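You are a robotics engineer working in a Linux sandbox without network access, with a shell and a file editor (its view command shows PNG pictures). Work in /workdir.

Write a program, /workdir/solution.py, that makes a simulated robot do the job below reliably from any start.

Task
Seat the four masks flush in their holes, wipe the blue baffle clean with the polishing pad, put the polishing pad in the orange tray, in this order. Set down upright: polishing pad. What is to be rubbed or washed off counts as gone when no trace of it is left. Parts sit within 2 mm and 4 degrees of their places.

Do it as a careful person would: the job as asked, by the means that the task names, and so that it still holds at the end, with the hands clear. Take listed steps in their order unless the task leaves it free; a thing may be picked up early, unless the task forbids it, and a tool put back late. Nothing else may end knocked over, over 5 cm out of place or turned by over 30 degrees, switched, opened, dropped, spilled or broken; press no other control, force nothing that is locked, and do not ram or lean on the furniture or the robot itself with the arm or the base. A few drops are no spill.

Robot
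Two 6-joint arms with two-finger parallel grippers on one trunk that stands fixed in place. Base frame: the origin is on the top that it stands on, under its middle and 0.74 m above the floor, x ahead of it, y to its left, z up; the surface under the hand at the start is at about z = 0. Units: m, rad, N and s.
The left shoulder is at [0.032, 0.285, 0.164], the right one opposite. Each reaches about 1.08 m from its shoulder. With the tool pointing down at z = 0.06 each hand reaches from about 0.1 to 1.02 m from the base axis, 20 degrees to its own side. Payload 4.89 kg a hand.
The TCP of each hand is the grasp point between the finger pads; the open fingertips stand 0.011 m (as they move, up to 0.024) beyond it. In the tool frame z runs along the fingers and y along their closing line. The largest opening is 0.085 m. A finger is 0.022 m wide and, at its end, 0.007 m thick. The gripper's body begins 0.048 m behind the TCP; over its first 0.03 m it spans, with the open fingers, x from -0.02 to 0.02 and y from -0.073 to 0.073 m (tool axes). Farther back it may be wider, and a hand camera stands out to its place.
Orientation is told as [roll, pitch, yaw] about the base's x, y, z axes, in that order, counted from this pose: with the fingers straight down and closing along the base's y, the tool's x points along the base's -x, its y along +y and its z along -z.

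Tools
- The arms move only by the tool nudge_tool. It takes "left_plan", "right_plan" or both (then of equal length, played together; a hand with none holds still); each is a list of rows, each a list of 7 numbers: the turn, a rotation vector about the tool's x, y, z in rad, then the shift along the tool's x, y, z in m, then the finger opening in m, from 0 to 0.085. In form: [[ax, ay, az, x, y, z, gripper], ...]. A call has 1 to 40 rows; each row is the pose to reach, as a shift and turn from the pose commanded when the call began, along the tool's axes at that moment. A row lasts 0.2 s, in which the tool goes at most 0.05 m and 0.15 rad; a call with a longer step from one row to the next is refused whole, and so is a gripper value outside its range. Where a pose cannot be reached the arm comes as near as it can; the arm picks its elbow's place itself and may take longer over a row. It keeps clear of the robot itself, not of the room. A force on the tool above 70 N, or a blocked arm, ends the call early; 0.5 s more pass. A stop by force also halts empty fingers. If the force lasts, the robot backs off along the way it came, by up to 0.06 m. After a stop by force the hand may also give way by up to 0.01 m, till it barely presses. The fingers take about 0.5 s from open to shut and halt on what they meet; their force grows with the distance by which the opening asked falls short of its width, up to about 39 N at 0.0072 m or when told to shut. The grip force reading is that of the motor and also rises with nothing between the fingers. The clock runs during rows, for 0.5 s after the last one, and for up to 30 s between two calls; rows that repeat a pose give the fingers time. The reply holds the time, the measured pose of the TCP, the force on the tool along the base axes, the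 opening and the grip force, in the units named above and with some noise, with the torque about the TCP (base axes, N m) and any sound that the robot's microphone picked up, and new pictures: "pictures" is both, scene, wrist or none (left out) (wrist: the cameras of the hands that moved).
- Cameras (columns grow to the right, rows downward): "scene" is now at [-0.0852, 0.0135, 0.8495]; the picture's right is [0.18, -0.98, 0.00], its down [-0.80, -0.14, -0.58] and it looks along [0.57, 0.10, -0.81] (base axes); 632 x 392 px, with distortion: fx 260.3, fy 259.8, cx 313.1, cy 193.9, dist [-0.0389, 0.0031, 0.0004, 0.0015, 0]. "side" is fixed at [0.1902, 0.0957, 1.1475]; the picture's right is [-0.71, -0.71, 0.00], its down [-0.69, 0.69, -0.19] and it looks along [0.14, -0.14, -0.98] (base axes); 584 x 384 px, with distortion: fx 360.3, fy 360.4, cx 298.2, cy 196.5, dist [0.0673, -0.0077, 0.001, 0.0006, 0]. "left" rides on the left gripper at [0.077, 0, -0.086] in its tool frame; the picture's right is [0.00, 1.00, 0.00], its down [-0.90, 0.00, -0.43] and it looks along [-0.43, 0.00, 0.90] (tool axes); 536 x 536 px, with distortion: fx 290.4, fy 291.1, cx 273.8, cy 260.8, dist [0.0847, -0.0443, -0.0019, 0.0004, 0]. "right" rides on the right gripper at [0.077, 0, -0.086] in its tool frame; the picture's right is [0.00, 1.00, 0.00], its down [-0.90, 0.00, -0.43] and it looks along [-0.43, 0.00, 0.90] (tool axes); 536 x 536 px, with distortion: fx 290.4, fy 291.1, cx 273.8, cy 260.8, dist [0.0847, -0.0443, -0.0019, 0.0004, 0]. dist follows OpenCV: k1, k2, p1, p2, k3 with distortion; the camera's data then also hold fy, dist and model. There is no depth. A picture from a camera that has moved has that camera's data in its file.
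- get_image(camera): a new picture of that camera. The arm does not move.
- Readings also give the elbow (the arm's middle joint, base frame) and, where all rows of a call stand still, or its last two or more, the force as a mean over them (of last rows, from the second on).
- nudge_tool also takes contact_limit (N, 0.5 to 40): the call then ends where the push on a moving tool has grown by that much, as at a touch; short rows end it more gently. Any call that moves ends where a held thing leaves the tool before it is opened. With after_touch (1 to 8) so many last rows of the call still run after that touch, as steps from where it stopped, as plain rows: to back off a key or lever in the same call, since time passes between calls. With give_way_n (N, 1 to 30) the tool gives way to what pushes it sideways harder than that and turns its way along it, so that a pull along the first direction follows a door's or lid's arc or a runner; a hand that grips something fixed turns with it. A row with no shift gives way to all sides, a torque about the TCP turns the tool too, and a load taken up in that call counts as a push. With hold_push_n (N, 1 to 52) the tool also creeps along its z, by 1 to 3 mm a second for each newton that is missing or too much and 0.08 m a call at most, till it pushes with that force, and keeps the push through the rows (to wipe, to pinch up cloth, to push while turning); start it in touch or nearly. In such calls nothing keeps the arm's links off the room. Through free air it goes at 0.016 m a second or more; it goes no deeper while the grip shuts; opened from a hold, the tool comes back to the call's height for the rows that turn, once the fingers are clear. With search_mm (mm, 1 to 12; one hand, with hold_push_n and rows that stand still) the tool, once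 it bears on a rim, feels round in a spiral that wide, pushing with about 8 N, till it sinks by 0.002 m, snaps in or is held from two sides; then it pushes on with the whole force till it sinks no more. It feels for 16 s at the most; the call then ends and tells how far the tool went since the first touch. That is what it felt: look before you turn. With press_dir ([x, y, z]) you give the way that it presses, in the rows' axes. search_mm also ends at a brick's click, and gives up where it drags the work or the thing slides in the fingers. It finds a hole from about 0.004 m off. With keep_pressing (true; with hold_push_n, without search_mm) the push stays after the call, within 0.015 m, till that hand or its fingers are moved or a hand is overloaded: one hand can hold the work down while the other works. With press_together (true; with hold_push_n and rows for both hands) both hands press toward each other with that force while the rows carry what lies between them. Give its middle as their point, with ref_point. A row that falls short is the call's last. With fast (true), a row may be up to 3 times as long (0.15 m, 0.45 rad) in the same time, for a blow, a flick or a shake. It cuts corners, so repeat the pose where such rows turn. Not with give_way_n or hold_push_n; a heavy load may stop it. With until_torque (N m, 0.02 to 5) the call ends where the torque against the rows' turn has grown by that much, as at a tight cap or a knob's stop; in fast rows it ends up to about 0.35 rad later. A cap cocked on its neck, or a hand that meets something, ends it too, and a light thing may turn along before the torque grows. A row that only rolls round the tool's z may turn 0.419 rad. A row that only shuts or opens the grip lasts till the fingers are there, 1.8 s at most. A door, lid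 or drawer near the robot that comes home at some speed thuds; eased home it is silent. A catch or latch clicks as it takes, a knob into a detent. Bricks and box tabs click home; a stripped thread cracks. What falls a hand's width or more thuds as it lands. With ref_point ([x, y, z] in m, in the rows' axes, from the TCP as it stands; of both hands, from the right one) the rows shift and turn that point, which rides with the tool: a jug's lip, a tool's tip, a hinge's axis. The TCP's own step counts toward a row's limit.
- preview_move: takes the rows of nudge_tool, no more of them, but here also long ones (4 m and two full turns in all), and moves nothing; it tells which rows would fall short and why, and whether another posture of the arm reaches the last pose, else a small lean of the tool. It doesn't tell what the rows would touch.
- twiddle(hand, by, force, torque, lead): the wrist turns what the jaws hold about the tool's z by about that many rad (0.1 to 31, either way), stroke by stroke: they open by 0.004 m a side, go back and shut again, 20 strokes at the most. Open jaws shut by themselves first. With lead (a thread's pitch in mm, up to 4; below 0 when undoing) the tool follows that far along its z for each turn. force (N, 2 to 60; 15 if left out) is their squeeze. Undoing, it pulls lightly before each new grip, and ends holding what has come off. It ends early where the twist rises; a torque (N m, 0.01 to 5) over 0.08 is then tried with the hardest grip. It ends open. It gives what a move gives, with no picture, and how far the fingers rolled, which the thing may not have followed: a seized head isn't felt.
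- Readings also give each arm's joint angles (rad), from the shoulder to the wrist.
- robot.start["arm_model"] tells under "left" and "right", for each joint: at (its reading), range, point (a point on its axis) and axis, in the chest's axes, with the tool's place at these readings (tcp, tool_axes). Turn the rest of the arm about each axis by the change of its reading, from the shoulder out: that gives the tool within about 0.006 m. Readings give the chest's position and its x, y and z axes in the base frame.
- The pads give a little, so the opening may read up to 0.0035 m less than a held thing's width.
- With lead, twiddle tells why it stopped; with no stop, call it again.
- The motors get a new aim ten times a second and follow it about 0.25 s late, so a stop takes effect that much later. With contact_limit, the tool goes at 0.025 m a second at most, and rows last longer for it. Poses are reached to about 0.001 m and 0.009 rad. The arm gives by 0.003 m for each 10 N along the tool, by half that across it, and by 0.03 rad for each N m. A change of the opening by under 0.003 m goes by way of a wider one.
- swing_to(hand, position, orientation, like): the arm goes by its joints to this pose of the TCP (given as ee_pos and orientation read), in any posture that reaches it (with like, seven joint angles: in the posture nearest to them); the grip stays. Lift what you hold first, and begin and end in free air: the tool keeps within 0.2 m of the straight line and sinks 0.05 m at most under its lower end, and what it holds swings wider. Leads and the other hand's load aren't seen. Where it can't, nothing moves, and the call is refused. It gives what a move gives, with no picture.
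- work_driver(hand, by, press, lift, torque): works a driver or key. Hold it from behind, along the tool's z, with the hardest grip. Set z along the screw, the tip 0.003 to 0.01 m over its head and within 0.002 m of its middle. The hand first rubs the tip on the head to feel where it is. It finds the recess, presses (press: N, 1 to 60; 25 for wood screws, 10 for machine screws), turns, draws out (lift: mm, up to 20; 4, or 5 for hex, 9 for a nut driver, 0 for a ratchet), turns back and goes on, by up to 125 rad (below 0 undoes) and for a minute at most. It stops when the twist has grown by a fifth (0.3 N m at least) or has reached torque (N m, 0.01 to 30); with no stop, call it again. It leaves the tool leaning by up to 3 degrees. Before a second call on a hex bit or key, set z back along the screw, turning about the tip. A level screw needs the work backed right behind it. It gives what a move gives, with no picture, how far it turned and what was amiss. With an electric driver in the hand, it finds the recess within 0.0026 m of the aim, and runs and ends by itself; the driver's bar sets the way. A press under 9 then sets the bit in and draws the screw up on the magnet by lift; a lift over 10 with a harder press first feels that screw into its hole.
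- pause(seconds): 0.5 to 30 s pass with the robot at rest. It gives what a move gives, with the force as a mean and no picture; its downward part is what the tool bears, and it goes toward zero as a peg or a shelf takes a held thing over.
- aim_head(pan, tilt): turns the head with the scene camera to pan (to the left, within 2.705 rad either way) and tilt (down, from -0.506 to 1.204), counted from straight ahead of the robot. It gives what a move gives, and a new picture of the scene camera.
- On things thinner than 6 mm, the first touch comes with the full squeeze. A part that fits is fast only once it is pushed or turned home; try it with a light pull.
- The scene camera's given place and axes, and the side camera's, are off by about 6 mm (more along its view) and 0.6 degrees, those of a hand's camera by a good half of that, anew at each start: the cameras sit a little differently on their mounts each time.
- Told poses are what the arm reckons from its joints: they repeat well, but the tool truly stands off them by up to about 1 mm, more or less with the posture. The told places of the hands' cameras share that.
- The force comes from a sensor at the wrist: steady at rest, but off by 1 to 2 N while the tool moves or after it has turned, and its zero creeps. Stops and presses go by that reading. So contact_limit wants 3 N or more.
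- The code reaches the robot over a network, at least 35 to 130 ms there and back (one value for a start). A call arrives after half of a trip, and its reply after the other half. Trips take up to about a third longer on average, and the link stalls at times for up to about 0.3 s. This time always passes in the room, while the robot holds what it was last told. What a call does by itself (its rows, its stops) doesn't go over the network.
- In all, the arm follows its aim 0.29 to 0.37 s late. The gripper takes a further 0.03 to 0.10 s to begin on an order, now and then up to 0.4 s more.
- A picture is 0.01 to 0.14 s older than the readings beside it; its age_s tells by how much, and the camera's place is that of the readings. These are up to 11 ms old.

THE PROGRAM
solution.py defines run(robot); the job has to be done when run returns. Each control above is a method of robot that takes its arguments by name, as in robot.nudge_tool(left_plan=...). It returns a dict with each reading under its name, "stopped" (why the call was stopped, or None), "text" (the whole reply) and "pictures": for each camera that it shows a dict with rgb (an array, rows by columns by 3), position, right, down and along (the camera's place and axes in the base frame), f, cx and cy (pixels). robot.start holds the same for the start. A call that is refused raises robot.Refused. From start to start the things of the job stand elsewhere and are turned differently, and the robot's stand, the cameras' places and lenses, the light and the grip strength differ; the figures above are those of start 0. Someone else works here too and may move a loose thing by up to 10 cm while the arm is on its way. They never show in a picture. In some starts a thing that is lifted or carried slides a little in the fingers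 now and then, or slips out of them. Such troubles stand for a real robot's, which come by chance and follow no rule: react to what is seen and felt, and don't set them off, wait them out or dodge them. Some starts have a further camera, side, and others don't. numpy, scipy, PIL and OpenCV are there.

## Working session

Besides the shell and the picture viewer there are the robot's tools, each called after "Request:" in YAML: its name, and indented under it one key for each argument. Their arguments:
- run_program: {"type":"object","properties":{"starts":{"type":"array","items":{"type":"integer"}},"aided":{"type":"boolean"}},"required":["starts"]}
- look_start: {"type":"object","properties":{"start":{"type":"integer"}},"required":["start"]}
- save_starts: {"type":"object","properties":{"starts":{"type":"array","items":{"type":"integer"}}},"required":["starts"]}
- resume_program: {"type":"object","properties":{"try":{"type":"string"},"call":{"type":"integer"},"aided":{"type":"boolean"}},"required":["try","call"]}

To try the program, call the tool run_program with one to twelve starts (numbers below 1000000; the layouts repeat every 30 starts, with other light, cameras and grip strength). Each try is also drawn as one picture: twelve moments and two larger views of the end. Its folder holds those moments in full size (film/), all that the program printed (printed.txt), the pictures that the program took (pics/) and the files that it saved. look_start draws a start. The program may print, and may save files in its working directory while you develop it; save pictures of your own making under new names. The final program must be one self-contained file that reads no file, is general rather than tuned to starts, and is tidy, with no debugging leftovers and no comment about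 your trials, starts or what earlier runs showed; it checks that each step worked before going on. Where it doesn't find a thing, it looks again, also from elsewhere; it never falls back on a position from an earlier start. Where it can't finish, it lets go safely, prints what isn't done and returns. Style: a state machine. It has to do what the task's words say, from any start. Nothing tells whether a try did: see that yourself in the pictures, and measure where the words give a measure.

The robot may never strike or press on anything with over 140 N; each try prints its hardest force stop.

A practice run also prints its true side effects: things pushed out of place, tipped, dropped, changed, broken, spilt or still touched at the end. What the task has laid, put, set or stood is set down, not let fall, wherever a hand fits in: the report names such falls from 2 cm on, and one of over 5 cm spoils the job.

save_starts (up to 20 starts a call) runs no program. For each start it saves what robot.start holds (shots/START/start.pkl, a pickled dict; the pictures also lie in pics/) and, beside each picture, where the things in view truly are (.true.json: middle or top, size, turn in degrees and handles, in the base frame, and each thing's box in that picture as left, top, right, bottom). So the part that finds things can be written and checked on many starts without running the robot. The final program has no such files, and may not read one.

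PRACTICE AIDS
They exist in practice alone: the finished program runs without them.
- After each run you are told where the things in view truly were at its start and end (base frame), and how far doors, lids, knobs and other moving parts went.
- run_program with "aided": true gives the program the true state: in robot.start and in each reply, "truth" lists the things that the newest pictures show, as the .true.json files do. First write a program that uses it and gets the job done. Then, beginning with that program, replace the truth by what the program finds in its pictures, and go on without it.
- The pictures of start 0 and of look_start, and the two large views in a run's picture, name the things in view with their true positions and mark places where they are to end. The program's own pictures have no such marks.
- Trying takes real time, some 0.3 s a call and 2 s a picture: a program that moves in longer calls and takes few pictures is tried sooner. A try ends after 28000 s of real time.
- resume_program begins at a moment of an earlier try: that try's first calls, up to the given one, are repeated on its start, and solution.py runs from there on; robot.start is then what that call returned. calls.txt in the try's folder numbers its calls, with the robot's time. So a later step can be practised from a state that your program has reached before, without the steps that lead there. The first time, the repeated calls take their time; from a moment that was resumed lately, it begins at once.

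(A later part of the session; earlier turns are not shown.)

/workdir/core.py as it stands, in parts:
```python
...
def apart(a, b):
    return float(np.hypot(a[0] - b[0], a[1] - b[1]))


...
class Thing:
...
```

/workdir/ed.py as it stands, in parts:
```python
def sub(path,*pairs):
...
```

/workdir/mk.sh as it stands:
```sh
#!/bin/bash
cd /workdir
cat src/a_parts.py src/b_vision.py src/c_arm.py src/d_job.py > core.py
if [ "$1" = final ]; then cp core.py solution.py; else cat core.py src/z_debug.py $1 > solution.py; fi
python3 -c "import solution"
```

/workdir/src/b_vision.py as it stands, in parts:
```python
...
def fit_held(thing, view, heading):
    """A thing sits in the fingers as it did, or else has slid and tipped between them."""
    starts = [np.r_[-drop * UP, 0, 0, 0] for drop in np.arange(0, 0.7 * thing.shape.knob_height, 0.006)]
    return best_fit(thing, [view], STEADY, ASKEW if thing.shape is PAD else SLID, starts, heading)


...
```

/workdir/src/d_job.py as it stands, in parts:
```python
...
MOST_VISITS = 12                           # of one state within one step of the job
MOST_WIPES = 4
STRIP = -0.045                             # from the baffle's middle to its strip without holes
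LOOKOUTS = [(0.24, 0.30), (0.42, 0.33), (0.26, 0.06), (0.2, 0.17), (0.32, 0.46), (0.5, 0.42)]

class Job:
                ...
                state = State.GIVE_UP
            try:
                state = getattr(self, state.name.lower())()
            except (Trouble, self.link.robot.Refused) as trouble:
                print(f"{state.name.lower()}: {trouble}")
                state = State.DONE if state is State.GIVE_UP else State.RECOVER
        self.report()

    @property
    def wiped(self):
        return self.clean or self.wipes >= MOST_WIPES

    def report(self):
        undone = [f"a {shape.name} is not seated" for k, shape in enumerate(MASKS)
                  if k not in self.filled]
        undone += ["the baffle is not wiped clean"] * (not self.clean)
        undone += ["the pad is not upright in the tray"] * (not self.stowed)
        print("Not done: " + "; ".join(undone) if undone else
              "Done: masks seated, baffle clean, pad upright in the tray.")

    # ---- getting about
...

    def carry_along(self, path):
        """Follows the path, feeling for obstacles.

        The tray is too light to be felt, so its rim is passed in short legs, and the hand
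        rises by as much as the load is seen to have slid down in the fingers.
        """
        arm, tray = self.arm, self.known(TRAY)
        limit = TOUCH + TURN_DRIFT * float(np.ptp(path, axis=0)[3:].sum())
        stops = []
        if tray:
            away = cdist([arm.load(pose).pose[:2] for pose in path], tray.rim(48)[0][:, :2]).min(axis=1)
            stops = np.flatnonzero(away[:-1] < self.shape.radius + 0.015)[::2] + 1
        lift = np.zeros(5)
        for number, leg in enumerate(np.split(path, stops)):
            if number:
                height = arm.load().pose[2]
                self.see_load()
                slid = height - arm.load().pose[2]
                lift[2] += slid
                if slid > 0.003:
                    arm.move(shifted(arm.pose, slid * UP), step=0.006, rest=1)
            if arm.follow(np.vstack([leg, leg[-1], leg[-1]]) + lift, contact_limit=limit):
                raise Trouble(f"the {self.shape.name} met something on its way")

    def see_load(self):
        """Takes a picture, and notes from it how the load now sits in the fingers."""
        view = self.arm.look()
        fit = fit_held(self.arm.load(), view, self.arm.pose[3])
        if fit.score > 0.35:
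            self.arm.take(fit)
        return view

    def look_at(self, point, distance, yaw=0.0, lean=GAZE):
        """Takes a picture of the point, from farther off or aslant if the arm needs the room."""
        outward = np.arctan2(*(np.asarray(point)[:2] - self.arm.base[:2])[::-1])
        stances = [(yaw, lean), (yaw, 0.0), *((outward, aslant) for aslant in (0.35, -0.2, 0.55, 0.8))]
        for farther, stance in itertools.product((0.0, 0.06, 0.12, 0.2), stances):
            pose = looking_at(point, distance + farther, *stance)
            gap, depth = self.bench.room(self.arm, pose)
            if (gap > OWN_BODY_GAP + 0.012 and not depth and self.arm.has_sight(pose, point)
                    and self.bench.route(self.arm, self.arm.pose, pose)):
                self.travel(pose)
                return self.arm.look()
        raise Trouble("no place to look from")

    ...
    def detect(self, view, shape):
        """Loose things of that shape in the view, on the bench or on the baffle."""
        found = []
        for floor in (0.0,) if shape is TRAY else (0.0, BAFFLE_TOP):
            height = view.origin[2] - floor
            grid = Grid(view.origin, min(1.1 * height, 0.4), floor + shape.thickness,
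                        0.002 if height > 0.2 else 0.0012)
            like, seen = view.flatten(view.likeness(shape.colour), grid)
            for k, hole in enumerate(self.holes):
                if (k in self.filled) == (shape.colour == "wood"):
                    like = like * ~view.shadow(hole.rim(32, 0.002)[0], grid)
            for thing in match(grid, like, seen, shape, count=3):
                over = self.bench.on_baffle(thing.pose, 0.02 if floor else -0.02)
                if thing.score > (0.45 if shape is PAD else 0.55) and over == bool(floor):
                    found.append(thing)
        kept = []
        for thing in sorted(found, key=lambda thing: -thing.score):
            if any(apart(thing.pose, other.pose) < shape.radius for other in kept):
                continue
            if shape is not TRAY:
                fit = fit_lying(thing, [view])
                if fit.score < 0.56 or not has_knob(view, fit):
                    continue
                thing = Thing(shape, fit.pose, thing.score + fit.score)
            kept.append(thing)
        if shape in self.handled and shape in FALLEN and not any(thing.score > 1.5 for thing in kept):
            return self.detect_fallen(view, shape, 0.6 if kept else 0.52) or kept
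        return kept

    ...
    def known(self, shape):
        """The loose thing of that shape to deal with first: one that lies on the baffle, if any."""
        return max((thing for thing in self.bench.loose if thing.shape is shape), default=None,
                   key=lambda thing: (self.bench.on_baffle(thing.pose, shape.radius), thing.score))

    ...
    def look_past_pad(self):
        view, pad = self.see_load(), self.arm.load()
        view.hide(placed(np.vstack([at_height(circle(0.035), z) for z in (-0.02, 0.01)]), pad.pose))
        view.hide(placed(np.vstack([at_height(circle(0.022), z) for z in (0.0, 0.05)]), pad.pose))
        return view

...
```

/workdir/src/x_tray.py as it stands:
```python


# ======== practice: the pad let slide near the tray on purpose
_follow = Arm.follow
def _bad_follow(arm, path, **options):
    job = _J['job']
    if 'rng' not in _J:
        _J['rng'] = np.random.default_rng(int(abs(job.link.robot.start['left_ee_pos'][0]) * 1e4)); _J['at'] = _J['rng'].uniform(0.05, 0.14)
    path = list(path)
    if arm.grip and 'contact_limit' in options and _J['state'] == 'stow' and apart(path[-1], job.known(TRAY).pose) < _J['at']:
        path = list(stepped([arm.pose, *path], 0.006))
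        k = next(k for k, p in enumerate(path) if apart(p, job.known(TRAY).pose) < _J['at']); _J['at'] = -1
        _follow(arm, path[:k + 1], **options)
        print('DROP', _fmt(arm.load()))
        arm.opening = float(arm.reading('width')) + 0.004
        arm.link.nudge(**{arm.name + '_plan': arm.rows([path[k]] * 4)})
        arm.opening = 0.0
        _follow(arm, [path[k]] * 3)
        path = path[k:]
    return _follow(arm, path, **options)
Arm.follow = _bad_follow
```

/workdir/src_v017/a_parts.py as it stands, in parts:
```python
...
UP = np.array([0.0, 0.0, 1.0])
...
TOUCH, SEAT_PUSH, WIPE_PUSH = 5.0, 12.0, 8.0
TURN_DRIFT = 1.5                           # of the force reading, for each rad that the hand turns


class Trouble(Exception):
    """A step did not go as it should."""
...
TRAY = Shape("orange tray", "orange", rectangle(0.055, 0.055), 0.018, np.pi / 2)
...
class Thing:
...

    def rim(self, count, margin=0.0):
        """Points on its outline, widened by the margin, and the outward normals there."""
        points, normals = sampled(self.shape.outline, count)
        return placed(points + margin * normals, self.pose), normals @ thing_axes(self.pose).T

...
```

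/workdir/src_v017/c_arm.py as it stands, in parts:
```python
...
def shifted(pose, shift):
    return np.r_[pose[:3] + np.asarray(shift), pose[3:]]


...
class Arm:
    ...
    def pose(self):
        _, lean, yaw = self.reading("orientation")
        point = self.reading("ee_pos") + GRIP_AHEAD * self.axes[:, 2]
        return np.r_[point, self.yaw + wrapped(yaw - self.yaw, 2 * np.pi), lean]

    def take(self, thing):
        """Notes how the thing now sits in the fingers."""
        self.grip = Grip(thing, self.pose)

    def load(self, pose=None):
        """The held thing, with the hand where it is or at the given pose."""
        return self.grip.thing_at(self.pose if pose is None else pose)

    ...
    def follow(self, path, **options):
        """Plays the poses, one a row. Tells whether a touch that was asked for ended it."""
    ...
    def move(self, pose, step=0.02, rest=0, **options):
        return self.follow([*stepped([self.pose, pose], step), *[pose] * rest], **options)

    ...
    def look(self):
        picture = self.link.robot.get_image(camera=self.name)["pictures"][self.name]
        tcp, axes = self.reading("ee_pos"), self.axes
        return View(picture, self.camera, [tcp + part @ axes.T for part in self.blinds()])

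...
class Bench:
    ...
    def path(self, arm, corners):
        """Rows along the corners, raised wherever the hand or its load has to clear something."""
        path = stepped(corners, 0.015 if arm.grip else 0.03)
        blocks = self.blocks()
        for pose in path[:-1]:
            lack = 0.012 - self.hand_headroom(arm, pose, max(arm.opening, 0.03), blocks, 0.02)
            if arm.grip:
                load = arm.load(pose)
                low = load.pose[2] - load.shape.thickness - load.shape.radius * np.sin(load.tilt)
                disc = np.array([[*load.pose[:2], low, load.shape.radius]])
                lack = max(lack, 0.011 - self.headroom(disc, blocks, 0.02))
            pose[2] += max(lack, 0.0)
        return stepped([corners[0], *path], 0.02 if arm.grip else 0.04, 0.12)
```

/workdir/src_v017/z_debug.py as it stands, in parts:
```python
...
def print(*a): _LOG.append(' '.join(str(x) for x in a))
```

```bash
cd /workdir && awk '/^\[1[6-9][0-9]s|^\[2[0-9][0-9]s/{p=1} /^\[3[0-9][0-9]s/{p=0} p' runs/018_start41/log.txt | sed 's/  */ /g' | cut -c1-220 | head -70
```

```text
[163s cpu22 c66 v23] ALIGN left
 held woofe [330.2 160.5 41.8] [-0.8 0.1 -0. ] s0.95 d [-0.2 -0.1 0.1] [0.2 0.1 0. ] TRUE [0.329, 0.163, 0.049] yaw -5.0 tilt 0
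 nudge {'contact_limit': 10.0} F [-0.2 0.4 -0.5] w 0.0176 woofe [330.8 160.4 33.5] [-0.8 0.1 -0. ] s1.00 
 held woofe [330.9 160.3 33.7] [-0.4 0.1 -0. ] s0.95 d [ 0.1 -0. 0.1] [0.4 0.1 0. ] TRUE [0.33, 0.162, 0.04] yaw -5.0 tilt 0
[165s cpu23 c69 v25] SEAT left
 nudge {'contact_limit': 5.0} F [ 0.4 -0.2 0.2] w 0.0176 woofe [331.2 160.1 24.3] [-0.4 0.1 -0. ] s1.00 stopped in row 12 (left hand): the force on the tool changed 
 nudge {'hold_push_n': 12.0} F [-3.5 0.1 12.4] w 0.0176 woofe [331.2 160. 24.2] [-0.4 0. 0. ] s1.00 
[174s cpu23 c73 v25] CHECK_SEAT left
 CHECK woofe [331.5 160.3 23.1] [-2.9 0.4 -0.3] s0.86 d [ 0.6 0.2 -0.3] hi 0.8 TRUE [0.33, 0.162, 0.031] yaw -5.0 tilt 0
 open False
 open False
[180s cpu23 c77 v27] CHOOSE left
[180s cpu23 c77 v27] LOCATE left
 note tweet [ 277.6 -255.7 6.3] [30.9 -0. -0. ] s1.92 | port [ 222.6 -366.3 6.3] [-1.6 -0. -0. ] s1.73 | polis [ 373.4 -238.7 19.1] [-0.2 -0.3 -0. ] s1.52 | orang [ 363.4 -370.4 18. ] [0. 0. 0.] s0.96
[186s cpu25 c80 v28] APPROACH right
 note tweet [ 277.6 -255.4 6.4] [31. 0. 0.] s1.97 | port [ 221.8 -367.4 4.2] [-2.5 -1.1 0.9] s1.69 | polis [ 374.4 -238.2 16.3] [ 0. -0. -0.] s1.44 | orang [ 355.9 -339. 18. ] [9. 0. 0.] s0.59
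 grasp [ 0.2776 -0.2554 0.0244] [30. 25.] room [0.096 0. ] TRUE [0.277, -0.255, 0.014] yaw 31.0 tilt 0
[191s cpu27 c83 v29] GRIP right
 nudge {'contact_limit': 8.0} F [ 0. -0.1 0.1] w 0.0381 [ 0.2775 -0.2552 0.0246 0.525 0.433 ] 
[201s cpu27 c87 v29] CHECK_GRIP right
 held tweet [ 279.4 -255.2 19.9] [35.2 -0. 0. ] s0.92 d [ 0.9 -0.8 -0.1] [ 4. -0. -0.] TRUE [0.279, -0.255, 0.028] yaw 35.0 tilt 1
 note port [ 222.1 -367.5 4.5] [-2.3 -1.3 0.7] s1.60
[201s cpu29 c88 v30] CARRY right
 nudge {'contact_limit': 5.899897481856051} F [ 0.4 0.1 -0.3] w 0.018 tweet [ 278.5 -248. 30.4] [34.4 -0. -0. ] s1.00 
 held tweet [ 278.2 -247.7 30.5] [33.8 0. -0.1] s0.94 d [-0.2 0.3 0. ] [-0.6 0. -0. ] TRUE [0.278, -0.247, 0.039] yaw 34.0 tilt 0
 nudge {'contact_limit': 5.899897481856051} F [-1.6 4.7 2.2] w 0.018 tweet [278.3 56.8 41.5] [-0.7 0. 0.2] s1.00 stopped in row 24 (right hand): the force on the tool change 
carry: the tweeter mask met something on its way
[219s cpu29 c91 v31] RECOVER right
[220s cpu29 c92 v31] PUT_BACK right
 nudge {'contact_limit': 5.880380660856738} F [ 2.3 -2.8 -1. ] w 0.018 tweet [ 278.9 -255.8 36.1] [34.3 -0. 0. ] s1.00 
 nudge {'contact_limit': 5.0} F [-1.1 -0.2 -0.1] w 0.018 tweet [ 278.7 -256.4 6.3] [34.8 -0. 0. ] s1.00 stopped in row 18 (right hand): the force on the tool change 
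[243s cpu29 c97 v31] SURVEY right
 shift [[-0.0, 0.2], [0.2, 0.2], [0.1, 0.2], [0.2, 0.2]] s0.99
 note polis [ 373.9 -237.3 17.2] [ 0. -0.1 -0.5] s1.34
 open True
[247s cpu32 c99 v32] CHOOSE right
[247s cpu32 c99 v32] LOCATE right
 note tweet [ 278.9 -256. 6.4] [35.3 -0. -0. ] s1.93 | port [ 222.5 -365.9 6.3] [-1.7 -0. -0. ] s1.75 | polis [ 374.5 -237.9 16.6] [-0.1 -0. 0. ] s1.46 | orang [ 364. -369.2 18. ] [0. 0. 0.] s0.95
[253s cpu34 c101 v33] APPROACH right
 note tweet [ 278.7 -256.3 6.3] [35.2 0. 0. ] s1.97 | port [ 221.7 -367.4 4. ] [-2.4 -1. 0.9] s1.72 | polis [ 374.1 -238.3 16.3] [ 0.1 -0. -0. ] s1.40 | orang [ 357.1 -338.8 18. ] [9. 0. 0.] s0.60
 grasp [ 0.2787 -0.2563 0.0243] [30. 25.] room [0.096 0. ] TRUE [0.279, -0.256, 0.014] yaw 35.0 tilt 0
[258s cpu36 c104 v34] GRIP right
 nudge {'contact_limit': 8.0} F [-0.5 0.1 0.1] w 0.0385 [ 0.2782 -0.2563 0.0234 0.531 0.434 ] 
[267s cpu36 c108 v34] CHECK_GRIP right
 held tweet [ 279.9 -256.1 20.5] [35.3 0. -0. ] s0.94 d [ 0.3 -0.4 -0.1] [ 0. 0. -0.] TRUE [0.28, -0.256, 0.028] yaw 35.0 tilt 0
 note port [ 221.8 -367.2 4.4] [-2.4 -1.1 0.8] s1.60
[267s cpu37 c109 v35] CARRY right
 nudge {'contact_limit': 5.902971330196904} F [ 0.4 -1. -0.2] w 0.018 tweet [ 279.1 -248.8 31.4] [34.5 0.1 -0.1] s1.00 
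 held tweet [ 279.2 -249. 31.3] [34.3 0.1 -0.2] s0.93 d [ 0.1 -0.2 -0.1] [-0.2 0. -0. ] TRUE [0.279, -0.249, 0.039] yaw 34.0 tilt 1
 nudge {'contact_limit': 5.902971330196904} F [-1.4 4.7 2.1] w 0.018 tweet [285.4 55.9 40.4] [-0.2 -0. -0.2] s1.00 stopped in row 26 (right hand): the force on the tool change 
carry: the tweeter mask met something on its way
[285s cpu37 c112 v36] RECOVER right
[287s cpu37 c113 v36] PUT_BACK right
 nudge {'contact_limit': 5.886094946571024} F [ 1.8 -3.6 -2.4] w 0.0176 tweet [ 280.3 -255.8 36.6] [34.8 0.1 -0.3] s1.00 
 nudge {'contact_limit': 5.0} F [0.3 0. 1.2] w 0.0176 tweet [ 280.4 -256.6 6.1] [34.7 0.1 -0.3] s1.00 stopped in row 18 (right hand): the force on the tool change 
```

```bash
cd /workdir && python3 - <<'E'
from ed import sub
sub('src/a_parts.py','''TURN_DRIFT = 1.5                           # of the force reading, for each rad that the hand turns
''','')
sub('src/d_job.py',('    def carry_along(self, path):','    def look_at(self'),'''    def carry_along(self, path):
        """Carries the load along the path.

        The tray is too light to be felt, so its rim is passed in short legs, and the hand
        rises by as much as the load is seen to have slid down in the fingers.
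        """
        arm, tray = self.arm, self.known(TRAY)
        stops = []
        if tray:
            away = cdist([arm.load(pose).pose[:2] for pose in path], tray.rim(48)[0][:, :2]).min(axis=1)
            stops = np.flatnonzero(away[:-1] < self.shape.radius + 0.015)[::2] + 1
        lift = np.zeros(5)
        for number, leg in enumerate(np.split(path, stops)):
            slid = self.see_load()[1] if number else 0.0
            lift[2] += slid
            if slid > SLIDE:
                arm.move(shifted(arm.pose, slid * UP), step=0.006, rest=1)
            self.feel_along(leg + lift)

    def feel_along(self, path):
        """Follows the path, feeling for obstacles.

        The force reading drifts as the arm turns, so a touch counts only where the load
        has slid, or where it comes again at the same place.
        """
        resumed = False
        while self.arm.follow([*path, path[-1], path[-1]], contact_limit=TOUCH):
            row = np.linalg.norm((path - self.arm.pose) * [1, 1, 1, 0.15, 0.15], axis=1).argmin()
            if resumed and row < 2 or self.see_load()[1] > SLIDE:
                raise Trouble(f"the {self.shape.name} met something on its way")
            resumed, path = True, path[row:]

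    def see_load(self):
        """Notes how the load now sits in the fingers; returns the picture and how far it slid."""
        view, before = self.arm.look(), self.arm.load()
        fit = fit_held(before, view, self.arm.pose[3])
        if fit.score > 0.35:
            self.arm.take(fit)
        return view, before.lowest - self.arm.load().lowest

''',
'''        view, pad = self.see_load(), self.arm.load()''','''        view, pad = self.see_load()[0], self.arm.load()''',
'''MOST_WIPES = 4
''','''MOST_WIPES = 4
SLIDE = 0.004                              # of a load in the fingers, from which on it matters
''')
sub('src/a_parts.py','''    def rim(self, count, margin=0.0):''','''    @property
    def lowest(self):
        return self.pose[2] - self.shape.thickness - self.shape.radius * np.sin(self.tilt)

    def rim(self, count, margin=0.0):''')
sub('src/c_arm.py','''                low = load.pose[2] - load.shape.thickness - load.shape.radius * np.sin(load.tilt)
                disc = np.array([[*load.pose[:2], low, load.shape.radius]])''','''                disc = np.array([[*load.pose[:2], load.lowest, load.shape.radius]])''')
E
./mk.sh src/x_tray.py; grep -c "met something on its way" runs/0{08,09,10,11,17,18}*/log.txt | grep -v ":0"; grep -n -B6 -A10 "no free way" runs/018_start43/log.txt | sed 's/  */ /g' | cut -c1-220;  grep -n -B8 -A3 "did not shut" runs/018_start43/log.txt | sed 's/  */ /g' | cut -c1-220
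```

```text
runs/018_start41/log.txt:4
runs/018_start44/log.txt:1
runs/018_start47/log.txt:1
180- note polis [ 226. -314.7 25. ] [217.5 -81.8 -62.8] s0.83 | orang [ 361.4 -369.8 18. ] [0. 0. 0.] s0.96
181-[415s cpu40 c191 v62] APPROACH right
182- grasp [ 0.2088 -0.2922 0.0185] [120. 38.] room [0.043 0. ] TRUE [0.219, -0.306, 0.022] yaw 51.0 tilt 103
183-[422s cpu40 c194 v62] GRIP right
184- nudge {'contact_limit': 8.0} F [-0.5 0.2 -0.1] w 0.0519 [ 0.2091 -0.292 0.0185 2.096 0.665 ] 
185-[429s cpu40 c198 v62] STAND_UP right
186:stand_up: no free way for the right arm
187-[429s cpu40 c198 v62] RECOVER right
188-[430s cpu40 c199 v62] PUT_BACK right
189- nudge {'contact_limit': 5.0} F [0.2 0.1 1.3] w 0.0319 polis [ 223. -315.7 24.9] [-151.6 -57.7 -29.2] s1.00 stopped in row 10 (right hand): the force on the tool change 
190-[436s cpu40 c202 v62] LOCATE right
191- note polis [ 210.3 -324. 25. ] [202.5 -95.3 -39.5] s0.85 | orang [ 361.7 -371.2 18. ] [0. 0. 0.] s0.97
192-[442s cpu41 c205 v63] APPROACH right
193- grasp [ 0.1999 -0.2988 0.0186] [-75. -30.] room [0.051 0. ] TRUE [0.207, -0.314, 0.022] yaw 96.0 tilt 103
194-[447s cpu41 c207 v63] GRIP right
195- nudge {'contact_limit': 8.0} F [0. 0.2 0.2] w 0.0525 [ 0.1996 -0.2993 0.0182 -1.306 -0.526 ] 
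196-[454s cpu41 c211 v63] STAND_UP right
95-[232s cpu29 c110 v39] CHOOSE right
96-[232s cpu29 c110 v39] LOCATE right
97- note port [ 252.2 -394.4 6.3] [165.9 -0. -0. ] s1.75 | polis [ 360.7 -270.5 16.4] [ 0. 0. -0.] s1.55 | orang [ 362.4 -370.5 18. ] [0. 0. 0.] s0.96
98-[236s cpu30 c112 v40] APPROACH right
99- note port [ 252.4 -394.3 6.1] [165.8 -0. -0. ] s1.76 | orang [ 329.9 -367.1 18. ] [63. 0. 0.] s0.58
100- grasp [ 0.2524 -0.3943 0.0241] [-14. 25.] room [0.055 0. ] TRUE [0.253, -0.394, 0.013] yaw -14.0 tilt 0
101-[240s cpu30 c115 v41] GRIP right
102- nudge {'contact_limit': 8.0} F [-0.5 0.5 0.3] w 0.0325 [ 0.2528 -0.3948 0.024 -0.241 0.442 ] 
103:grip: the fingers did not shut on the port mask
104-[246s cpu30 c118 v41] RECOVER right
105-[250s cpu30 c121 v41] SURVEY right
106- shift [[-0.3, -0.1], [-0.4, -0.1], [-0.3, -0.1], [-0.4, -0.1]] s0.98
```

```bash
cd /workdir && cat > t20.py <<'E'
import re,glob,numpy as np
rows=[]
for f in glob.glob('runs/0*/log.txt'):
    n=int(f[5:8])
    if n<8 or f[5:16] in('017_start41','018_start44','018_start46'): continue
    st=''
    for l in open(f):
        if l.startswith('['): st=l.split('] ')[1].split()[0]
        if l.startswith('   note'):
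            for m in re.finditer(r'orang \[(.*?)\] \[(.*?)\] s(\S+)',l):
                p=np.array(m[1].split(),float); rows.append((float(m[3]),np.hypot(p[0]-365,p[1]+370),st,f[5:16]))
for lo in np.arange(.55,1,.05):
    e=np.array([r[1] for r in rows if lo<=r[0]<lo+.05])
    if len(e): print(round(lo,2),len(e),np.percentile(e,[50,90,100]).round())
for st in ('CALIBRATE','CHECK_STOW','LOCATE'):
    s=np.array([r[0] for r in rows if r[2]==st]); print(st,len(s),np.percentile(s,[0,5,50]).round(2))
E
python3 t20.py
```

```text
0.55 28 [21. 36. 41.]
0.6 14 [31. 34. 36.]
0.65 16 [29. 32. 32.]
0.7 25 [11. 27. 28.]
0.75 77 [ 2. 19. 35.]
0.8 25 [ 5.  5. 18.]
0.85 123 [5. 7. 8.]
0.9 381 [3. 5. 9.]
0.95 114 [3. 4. 5.]
CALIBRATE 71 [0.94 0.94 0.95]
CHECK_STOW 63 [0.77 0.77 0.78]
LOCATE 523 [0.55 0.65 0.94]
```

```bash
cd /workdir && python3 - <<'E'
from ed import sub
sub('src/d_job.py','''        kept = []
        for thing in sorted(found''','''        kept, tray = [], self.known(TRAY)
        for thing in sorted(found''',
'''                thing = Thing(shape, fit.pose, thing.score + fit.score)
''','''                thing = Thing(shape, fit.pose, thing.score + fit.score)
            elif tray and thing.score < 0.85 and apart(thing.pose, tray.pose) < 0.045:
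                thing = tray                               # only a part of it shows
''')
E
./mk.sh src/x_tray.py
```

```text
(no output)
```

Request:
run_program:
  starts: [41,44,46,48,49,50,51,52]
  aided: true

```text
start 41: the program ran to its end; ended at 574 s after 266 calls; force stops 0; side effects: none; picture: runs/019_start41/film.png
truly, at the start (base frame, m): woofer mask middle [0.241, 0.394, 0.014], turned -118.0 degrees; woofer mask middle [0.483, 0.337, 0.014], turned -96.0 degrees; tweeter mask middle [0.277, -0.255, 0.014], turned -59.0 degrees; port mask middle [0.222, -0.366, 0.013], turned -92.0 degrees; polishing pad middle [0.374, -0.238, 0.03], turned -85.0 degrees; blue baffle middle [0.302, 0.035, 0.014], turned -90.0 degrees; orange tray top [0.365, -0.37, 0.004], turned -90.0 degrees; leaflet middle [0.59, 0.035, 0.133], turned -85.0 degrees; orange tray middle [0.365, -0.37, 0.009], turned -90.0 degrees; notebook middle [0.6, -0.435, 0.007], turned -6.0 degrees
truly, at the end (base frame, m): woofer mask middle [0.33, -0.048, 0.031], turned -105.0 degrees; woofer mask middle [0.33, 0.162, 0.031], turned -88.0 degrees; tweeter mask middle [0.33, 0.056, 0.031], turned -89.0 degrees; port mask middle [0.33, -0.141, 0.03], turned -90.0 degrees; polishing pad middle [0.363, -0.37, 0.034], turned -150.0 degrees; blue baffle middle [0.302, 0.034, 0.014], turned -90.0 degrees; orange tray top [0.365, -0.37, 0.004], turned -90.0 degrees; orange tray middle [0.365, -0.37, 0.009], turned -90.0 degrees; pen pot middle [0.61, 0.535, 0.049], turned -90.0 degrees; notebook middle [0.6, -0.435, 0.007], turned -6.0 degrees
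Done: masks seated, baffle clean, pad upright in the tray.

start 44: the program ran to its end; ended at 435 s after 189 calls; force stops 0; side effects: none; picture: runs/019_start44/film.png
truly, at the start (base frame, m): woofer mask middle [0.236, 0.372, 0.014], turned -77.0 degrees; woofer mask middle [0.425, 0.331, 0.014], turned -101.0 degrees; tweeter mask middle [0.262, -0.252, 0.014], turned -58.0 degrees; port mask middle [0.229, -0.351, 0.013], turned -126.0 degrees; polishing pad middle [0.381, -0.258, 0.03], turned -75.0 degrees; blue baffle middle [0.302, 0.035, 0.014], turned -90.0 degrees; orange tray top [0.365, -0.37, 0.004], turned -90.0 degrees; leaflet middle [0.564, -0.025, 0.133], turned -93.0 degrees; notebook middle [0.6, -0.435, 0.007], turned -6.0 degrees; orange tray middle [0.365, -0.37, 0.009], turned -90.0 degrees; pen pot middle [0.61, 0.535, 0.049], turned -90.0 degrees
truly, at the end (base frame, m): woofer mask middle [0.33, -0.047, 0.031], turned -77.0 degrees; woofer mask middle [0.33, 0.161, 0.031], turned -99.0 degrees; tweeter mask middle [0.33, 0.057, 0.031], turned -90.0 degrees; port mask middle [0.33, -0.14, 0.03], turned -90.0 degrees; polishing pad middle [0.375, -0.375, 0.034], turned -75.0 degrees; blue baffle middle [0.302, 0.035, 0.014], turned -90.0 degrees; orange tray top [0.376, -0.382, 0.004], turned -88.0 degrees; orange tray middle [0.376, -0.382, 0.009], turned -88.0 degrees; pen pot middle [0.61, 0.535, 0.049], turned -90.0 degrees; notebook middle [0.6, -0.435, 0.007], turned -6.0 degrees
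Done: masks seated, baffle clean, pad upright in the tray.

start 46: the program ran to its end; ended at 455 s after 216 calls; force stops 0; side effects: none; picture: runs/019_start46/film.png
truly, at the start (base frame, m): woofer mask middle [0.261, 0.389, 0.014], turned -97.0 degrees; woofer mask middle [0.428, 0.357, 0.014], turned -124.0 degrees; tweeter mask middle [0.238, -0.258, 0.014], turned -52.0 degrees; port mask middle [0.241, -0.367, 0.013], turned -127.0 degrees; polishing pad middle [0.39, -0.237, 0.03], turned -83.0 degrees; blue baffle middle [0.302, 0.035, 0.014], turned -90.0 degrees; orange tray top [0.365, -0.37, 0.004], turned -90.0 degrees; leaflet middle [0.559, 0.042, 0.133], turned -84.0 degrees; notebook middle [0.6, -0.435, 0.007], turned -6.0 degrees; orange tray middle [0.365, -0.37, 0.009], turned -90.0 degrees
truly, at the end (base frame, m): woofer mask middle [0.33, -0.049, 0.031], turned -98.0 degrees; woofer mask middle [0.331, 0.162, 0.031], turned -123.0 degrees; tweeter mask middle [0.331, 0.057, 0.031], turned -89.0 degrees; port mask middle [0.331, -0.14, 0.03], turned -90.0 degrees; polishing pad middle [0.363, -0.371, 0.034], turned -115.0 degrees; blue baffle middle [0.302, 0.035, 0.014], turned -90.0 degrees; orange tray top [0.365, -0.371, 0.004], turned -90.0 degrees; orange tray middle [0.365, -0.371, 0.009], turned -90.0 degrees; pen pot middle [0.61, 0.535, 0.049], turned -90.0 degrees; notebook middle [0.6, -0.435, 0.007], turned -6.0 degrees
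Done: masks seated, baffle clean, pad upright in the tray.

start 48: the program ran to its end; ended at 410 s after 191 calls; force stops 0; side effects: none; picture: runs/019_start48/film.png
truly, at the start (base frame, m): woofer mask middle [0.204, 0.363, 0.014], turned -70.0 degrees; woofer mask middle [0.394, 0.367, 0.014], turned -114.0 degrees; tweeter mask middle [0.24, -0.255, 0.014], turned -55.0 degrees; port mask middle [0.139, -0.275, 0.013], turned -90.0 degrees; polishing pad middle [0.418, -0.253, 0.03], turned -85.0 degrees; blue baffle middle [0.302, 0.035, 0.014], turned -90.0 degrees; orange tray top [0.365, -0.37, 0.004], turned -90.0 degrees; leaflet middle [0.559, -0.009, 0.133], turned -90.0 degrees; pen pot middle [0.61, 0.535, 0.049], turned -90.0 degrees; orange tray middle [0.365, -0.37, 0.009], turned -90.0 degrees; notebook middle [0.6, -0.435, 0.007], turned -6.0 degrees
truly, at the end (base frame, m): woofer mask middle [0.33, -0.048, 0.031], turned -74.0 degrees; woofer mask middle [0.33, 0.162, 0.031], turned -114.0 degrees; tweeter mask middle [0.33, 0.057, 0.031], turned -90.0 degrees; port mask middle [0.33, -0.14, 0.03], turned -91.0 degrees; polishing pad middle [0.365, -0.369, 0.034], turned -75.0 degrees; blue baffle middle [0.302, 0.035, 0.014], turned -90.0 degrees; orange tray top [0.365, -0.37, 0.004], turned -90.0 degrees; orange tray middle [0.365, -0.37, 0.009], turned -90.0 degrees; pen pot middle [0.61, 0.535, 0.049], turned -90.0 degrees; notebook middle [0.6, -0.435, 0.007], turned -6.0 degrees
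Done: masks seated, baffle clean, pad upright in the tray.

start 49: the program ran to its end; ended at 534 s after 233 calls; force stops 0; side effects: none; picture: runs/019_start49/film.png
truly, at the start (base frame, m): woofer mask middle [0.234, 0.389, 0.014], turned -124.0 degrees; woofer mask middle [0.455, 0.379, 0.014], turned -78.0 degrees; tweeter mask middle [0.251, -0.255, 0.014], turned -59.0 degrees; port mask middle [0.156, -0.266, 0.013], turned -148.0 degrees; polishing pad middle [0.414, -0.268, 0.03], turned -94.0 degrees; blue baffle middle [0.302, 0.035, 0.014], turned -90.0 degrees; orange tray top [0.365, -0.37, 0.004], turned -90.0 degrees; leaflet middle [0.607, -0.083, 0.133], turned -92.0 degrees; notebook middle [0.6, -0.435, 0.007], turned -6.0 degrees; orange tray middle [0.365, -0.37, 0.009], turned -90.0 degrees; pen pot middle [0.61, 0.535, 0.049], turned -90.0 degrees
truly, at the end (base frame, m): woofer mask middle [0.33, -0.048, 0.031], turned -124.0 degrees; woofer mask middle [0.33, 0.162, 0.031], turned -75.0 degrees; tweeter mask middle [0.33, 0.058, 0.031], turned -89.0 degrees; port mask middle [0.331, -0.139, 0.03], turned -90.0 degrees; polishing pad middle [0.363, -0.369, 0.034], turned 177.0 degrees; blue baffle middle [0.302, 0.035, 0.014], turned -90.0 degrees; orange tray top [0.365, -0.37, 0.004], turned -90.0 degrees; orange tray middle [0.365, -0.37, 0.009], turned -90.0 degrees; pen pot middle [0.61, 0.535, 0.049], turned -90.0 degrees; notebook middle [0.6, -0.435, 0.007], turned -6.0 degrees
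Done: masks seated, baffle clean, pad upright in the tray.

start 50: the program ran to its end; ended at 445 s after 209 calls; force stops 0; side effects: none; picture: runs/019_start50/film.png
truly, at the start (base frame, m): woofer mask middle [0.189, 0.34, 0.014], turned -88.0 degrees; woofer mask middle [0.376, 0.35, 0.014], turned -91.0 degrees; tweeter mask middle [0.223, -0.271, 0.014], turned -80.0 degrees; port mask middle [0.214, -0.371, 0.013], turned -92.0 degrees; polishing pad middle [0.38, -0.263, 0.03], turned -78.0 degrees; blue baffle middle [0.302, 0.035, 0.014], turned -90.0 degrees; orange tray top [0.365, -0.37, 0.004], turned -90.0 degrees; leaflet middle [0.593, -0.004, 0.133], turned -96.0 degrees; notebook middle [0.6, -0.435, 0.007], turned -6.0 degrees; orange tray middle [0.365, -0.37, 0.009], turned -90.0 degrees
truly, at the end (base frame, m): woofer mask middle [0.331, 0.162, 0.031], turned -92.0 degrees; woofer mask middle [0.33, -0.047, 0.031], turned -94.0 degrees; tweeter mask middle [0.331, 0.057, 0.031], turned -90.0 degrees; port mask middle [0.331, -0.14, 0.03], turned -90.0 degrees; polishing pad middle [0.362, -0.37, 0.034], turned -106.0 degrees; blue baffle middle [0.302, 0.035, 0.014], turned -90.0 degrees; orange tray top [0.365, -0.37, 0.004], turned -90.0 degrees; orange tray middle [0.365, -0.37, 0.009], turned -90.0 degrees; pen pot middle [0.61, 0.535, 0.049], turned -90.0 degrees; notebook middle [0.6, -0.435, 0.007], turned -6.0 degrees
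Done: masks seated, baffle clean, pad upright in the tray.

start 51: the program ran to its end; ended at 412 s after 192 calls; force stops 0; side effects: none; picture: runs/019_start51/film.png
truly, at the start (base frame, m): woofer mask middle [0.204, 0.357, 0.014], turned -90.0 degrees; woofer mask middle [0.35, 0.402, 0.014], turned -85.0 degrees; tweeter mask middle [0.186, -0.255, 0.014], turned -65.0 degrees; port mask middle [0.229, -0.376, 0.013], turned -105.0 degrees; polishing pad middle [0.386, -0.251, 0.03], turned -120.0 degrees; blue baffle middle [0.302, 0.035, 0.014], turned -90.0 degrees; orange tray top [0.365, -0.37, 0.004], turned -90.0 degrees; leaflet middle [0.538, 0.041, 0.133], turned -90.0 degrees; notebook middle [0.6, -0.435, 0.007], turned -6.0 degrees; orange tray middle [0.365, -0.37, 0.009], turned -90.0 degrees
truly, at the end (base frame, m): woofer mask middle [0.33, -0.048, 0.031], turned -90.0 degrees; woofer mask middle [0.33, 0.162, 0.031], turned -85.0 degrees; tweeter mask middle [0.33, 0.057, 0.031], turned -90.0 degrees; port mask middle [0.33, -0.14, 0.03], turned -91.0 degrees; polishing pad middle [0.361, -0.369, 0.034], turned -155.0 degrees; blue baffle middle [0.302, 0.035, 0.014], turned -90.0 degrees; orange tray top [0.365, -0.37, 0.004], turned -90.0 degrees; orange tray middle [0.365, -0.37, 0.009], turned -90.0 degrees; pen pot middle [0.61, 0.535, 0.049], turned -90.0 degrees; notebook middle [0.6, -0.435, 0.007], turned -6.0 degrees
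Done: masks seated, baffle clean, pad upright in the tray.

start 52: the program ran to its end; ended at 412 s after 184 calls; force stops 0; side effects: none; picture: runs/019_start52/film.png
truly, at the start (base frame, m): woofer mask middle [0.21, 0.385, 0.014], turned -74.0 degrees; woofer mask middle [0.394, 0.366, 0.014], turned -80.0 degrees; tweeter mask middle [0.231, -0.258, 0.014], turned -53.0 degrees; port mask middle [0.239, -0.359, 0.013], turned -114.0 degrees; polishing pad middle [0.393, -0.253, 0.03], turned -97.0 degrees; blue baffle middle [0.302, 0.035, 0.014], turned -90.0 degrees; orange tray top [0.365, -0.37, 0.004], turned -90.0 degrees; leaflet middle [0.569, 0.046, 0.133], turned -86.0 degrees; notebook middle [0.6, -0.435, 0.007], turned -6.0 degrees; orange tray middle [0.365, -0.37, 0.009], turned -90.0 degrees
truly, at the end (base frame, m): woofer mask middle [0.33, -0.048, 0.031], turned -71.0 degrees; woofer mask middle [0.33, 0.161, 0.031], turned -79.0 degrees; tweeter mask middle [0.33, 0.057, 0.031], turned -90.0 degrees; port mask middle [0.329, -0.14, 0.03], turned -90.0 degrees; polishing pad middle [0.364, -0.37, 0.034], turned -105.0 degrees; blue baffle middle [0.302, 0.035, 0.014], turned -90.0 degrees; orange tray top [0.365, -0.37, 0.004], turned -90.0 degrees; orange tray middle [0.365, -0.37, 0.009], turned -90.0 degrees; pen pot middle [0.61, 0.535, 0.049], turned -90.0 degrees; notebook middle [0.6, -0.435, 0.007], turned -6.0 degrees
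Done: masks seated, baffle clean, pad upright in the tray.
```

```bash
cd /workdir; python3 odd.py 019 | cut -c1-210; rm -rf src_v019; cp -r src src_v019; ./mk.sh
```

```text
== 019_start41
[81s c43 v16] CARRY left  held woofe [242.8 301.7 25.5] [-0.7 0.4 0.4] s0.91 d [ 0.2 1.6 -14.9] [0.4 0.5 0.4] TRUE [0.242, 0.303, 0.033] yaw -17.0 tilt 2
[81s c43 v16] CARRY left carry: the woofer mask met something on its way
[186s c85 v28] CARRY left  nudge {'contact_limit': 5.0} w 0.0 woofe [399.6 335.4 40.3] [-0.9 -0.1 0. ] s1.00 stopped in row 8 (left hand): the held thing left the tool
[186s c85 v28] CARRY left carry: the woofer mask has left the fingers
[306s c136 v45] SEAT right the tweeter mask bears on the rim; feeling for the hole
[380s c176 v57] WIPE right  held polis [ 261.1 -200. 38. ] [ 1.1 -0.9 0.1] s0.78 d [ 2.4 -0.3 -13.2] [ 1.1 -0.9 0. ] TRUE [0.261, -0.2, 0.051] yaw 9.0 tilt 1
[380s c176 v57] WIPE right wipe: the polishing pad met something on its way
[474s c208 v63] CHECK_WIPE right  held polis [266.5 125.6 50.4] [-44.1 -0.4 -0.4] s0.85 d [ 0.2 -0. -2.6] [ 0.8 -0.4 -0.4] TRUE [0.267, 0.126, 0.064] yaw -44.0 tilt 0
[494s c220 v69] STOW right DROP polis [ 298.5 -285.3 50.9] [-44. -0.3 0.1] s1.00
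[494s c220 v69] STOW right stow: the polishing pad has left the fingers
== 019_start44
[161s c71 v26] SEAT left the woofer mask bears on the rim; feeling for the hole
[375s c156 v51] STOW right DROP polis [ 307.2 -295.5 51.2] [-0. 0. -0.] s1.00
[375s c156 v51] STOW right  held polis [ 319.2 -317.1 32.4] [-10.2 -8.9 -4. ] s0.82 d [ 0.6 -5.8 -19.4] [-10.2 -9. -3.9] TRUE [0.318, -0.315, 0.046] yaw 15.0 tilt 10
== 019_start46
[211s c94 v33] SEAT right the tweeter mask bears on the rim; feeling for the hole
[287s c133 v44] CHECK_GRIP right  held polis [ 390.3 -236.8 17.3] [ 2.4 0.7 -1.5] s0.91 d [ -0.4 -0. -12.6] [ 2.3 0.7 -1.5] TRUE [0.39, -0.237, 0.03] yaw 15.0 tilt 0
[287s c133 v44] CHECK_GRIP right the polishing pad has slid in the fingers
[375s c169 v54] STOW right DROP polis [ 307.7 -294.1 50.9] [0.4 0. 0.2] s1.00
[375s c169 v54] STOW right stow: the polishing pad has left the fingers
== 019_start48
[252s c120 v42] SEAT right the port mask bears on the rim; feeling for the hole
[355s c160 v53] STOW right DROP polis [ 314.4 -302.8 51.9] [ 0. 0. -0.1] s1.00
[355s c160 v53] STOW right  held polis [ 320.4 -312.2 35.7] [-0.6 -3.9 -3.4] s0.88 d [ 1. -2. -15.9] [-0.6 -3.9 -3.1] TRUE [0.32, -0.312, 0.048] yaw 14.0 tilt 4
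== 019_start49
[142s c65 v23] CARRY left  held woofe [328. 302.9 27.4] [0.2 0.2 0.3] s0.94 d [ 5.9 -3.2 -13.5] [0.3 0.1 0.3] TRUE [0.329, 0.302, 0.035] yaw 15.0 tilt 1
[142s c65 v23] CARRY left carry: the woofer mask met something on its way
[321s c139 v46] SEAT right the port mask bears on the rim; feeling for the hole
[448s c183 v57] STOW right DROP polis [ 295.9 -280.3 51.9] [-0.4 0. 0.2] s1.00
[448s c183 v57] STOW right stow: the polishing pad has left the fingers
== 019_start50
[80s c43 v16] CARRY left  nudge {'contact_limit': 5.0} w 0.0 woofe [196.8 303.2 40.2] [ 0.1 -0. -0.1] s1.00 stopped in row 5 (left hand): the held thing left the tool
[80s c43 v16] CARRY left carry: the woofer mask has left the fingers
[298s c142 v49] SEAT right the port mask bears on the rim; feeling for the hole
[394s c182 v60] STOW right DROP polis [ 328.7 -322.8 51.7] [-29.9 0.4 0.2] s1.00
[394s c182 v60] STOW right  held polis [ 336.1 -334.3 34.9] [-30.3 -0.2 -1.4] s0.87 d [ -1.6 -0.1 -16.8] [-0.4 -0.6 -1.7] TRUE [0.336, -0.335, 0.048] yaw -16.0 tilt 0
== 019_start51
[122s c57 v21] APPROACH left the woofer mask is not where it was seen; looking again
[357s c161 v53] STOW right DROP polis [ 334.3 -332.4 51.2] [-44.7 0.1 -0.7] s1.00
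[357s c161 v53] STOW right  held polis [ 333.4 -333.2 33.8] [-44.9 1.7 0.1] s0.83 d [ -2.8 1.2 -17.8] [-0.1 1.6 0.8] TRUE [0.333, -0.333, 0.048] yaw -64.0 tilt 2
== 019_start52
[359s c156 v51] STOW right DROP polis [ 313.9 -303.6 51.6] [ 0.5 0. -0.1] s1.00
[359s c156 v51] STOW right  held polis [ 320. -311.4 34.7] [ 0.5 -0.4 -0.4] s0.76 d [ -0.6 -0.4 -16.9] [ 0. -0.4 -0.3] TRUE [0.319, -0.312, 0.048] yaw -15.0 tilt 0
[359s c156 v51] STOW right  held polis [ 336.9 -334.4 46.9] [-0.2 0.1 -1.3] s0.74 d [-0.5 0.3 -5.7] [-0.2 0.5 -0.5] TRUE [0.337, -0.335, 0.06] yaw -15.0 tilt 0
```

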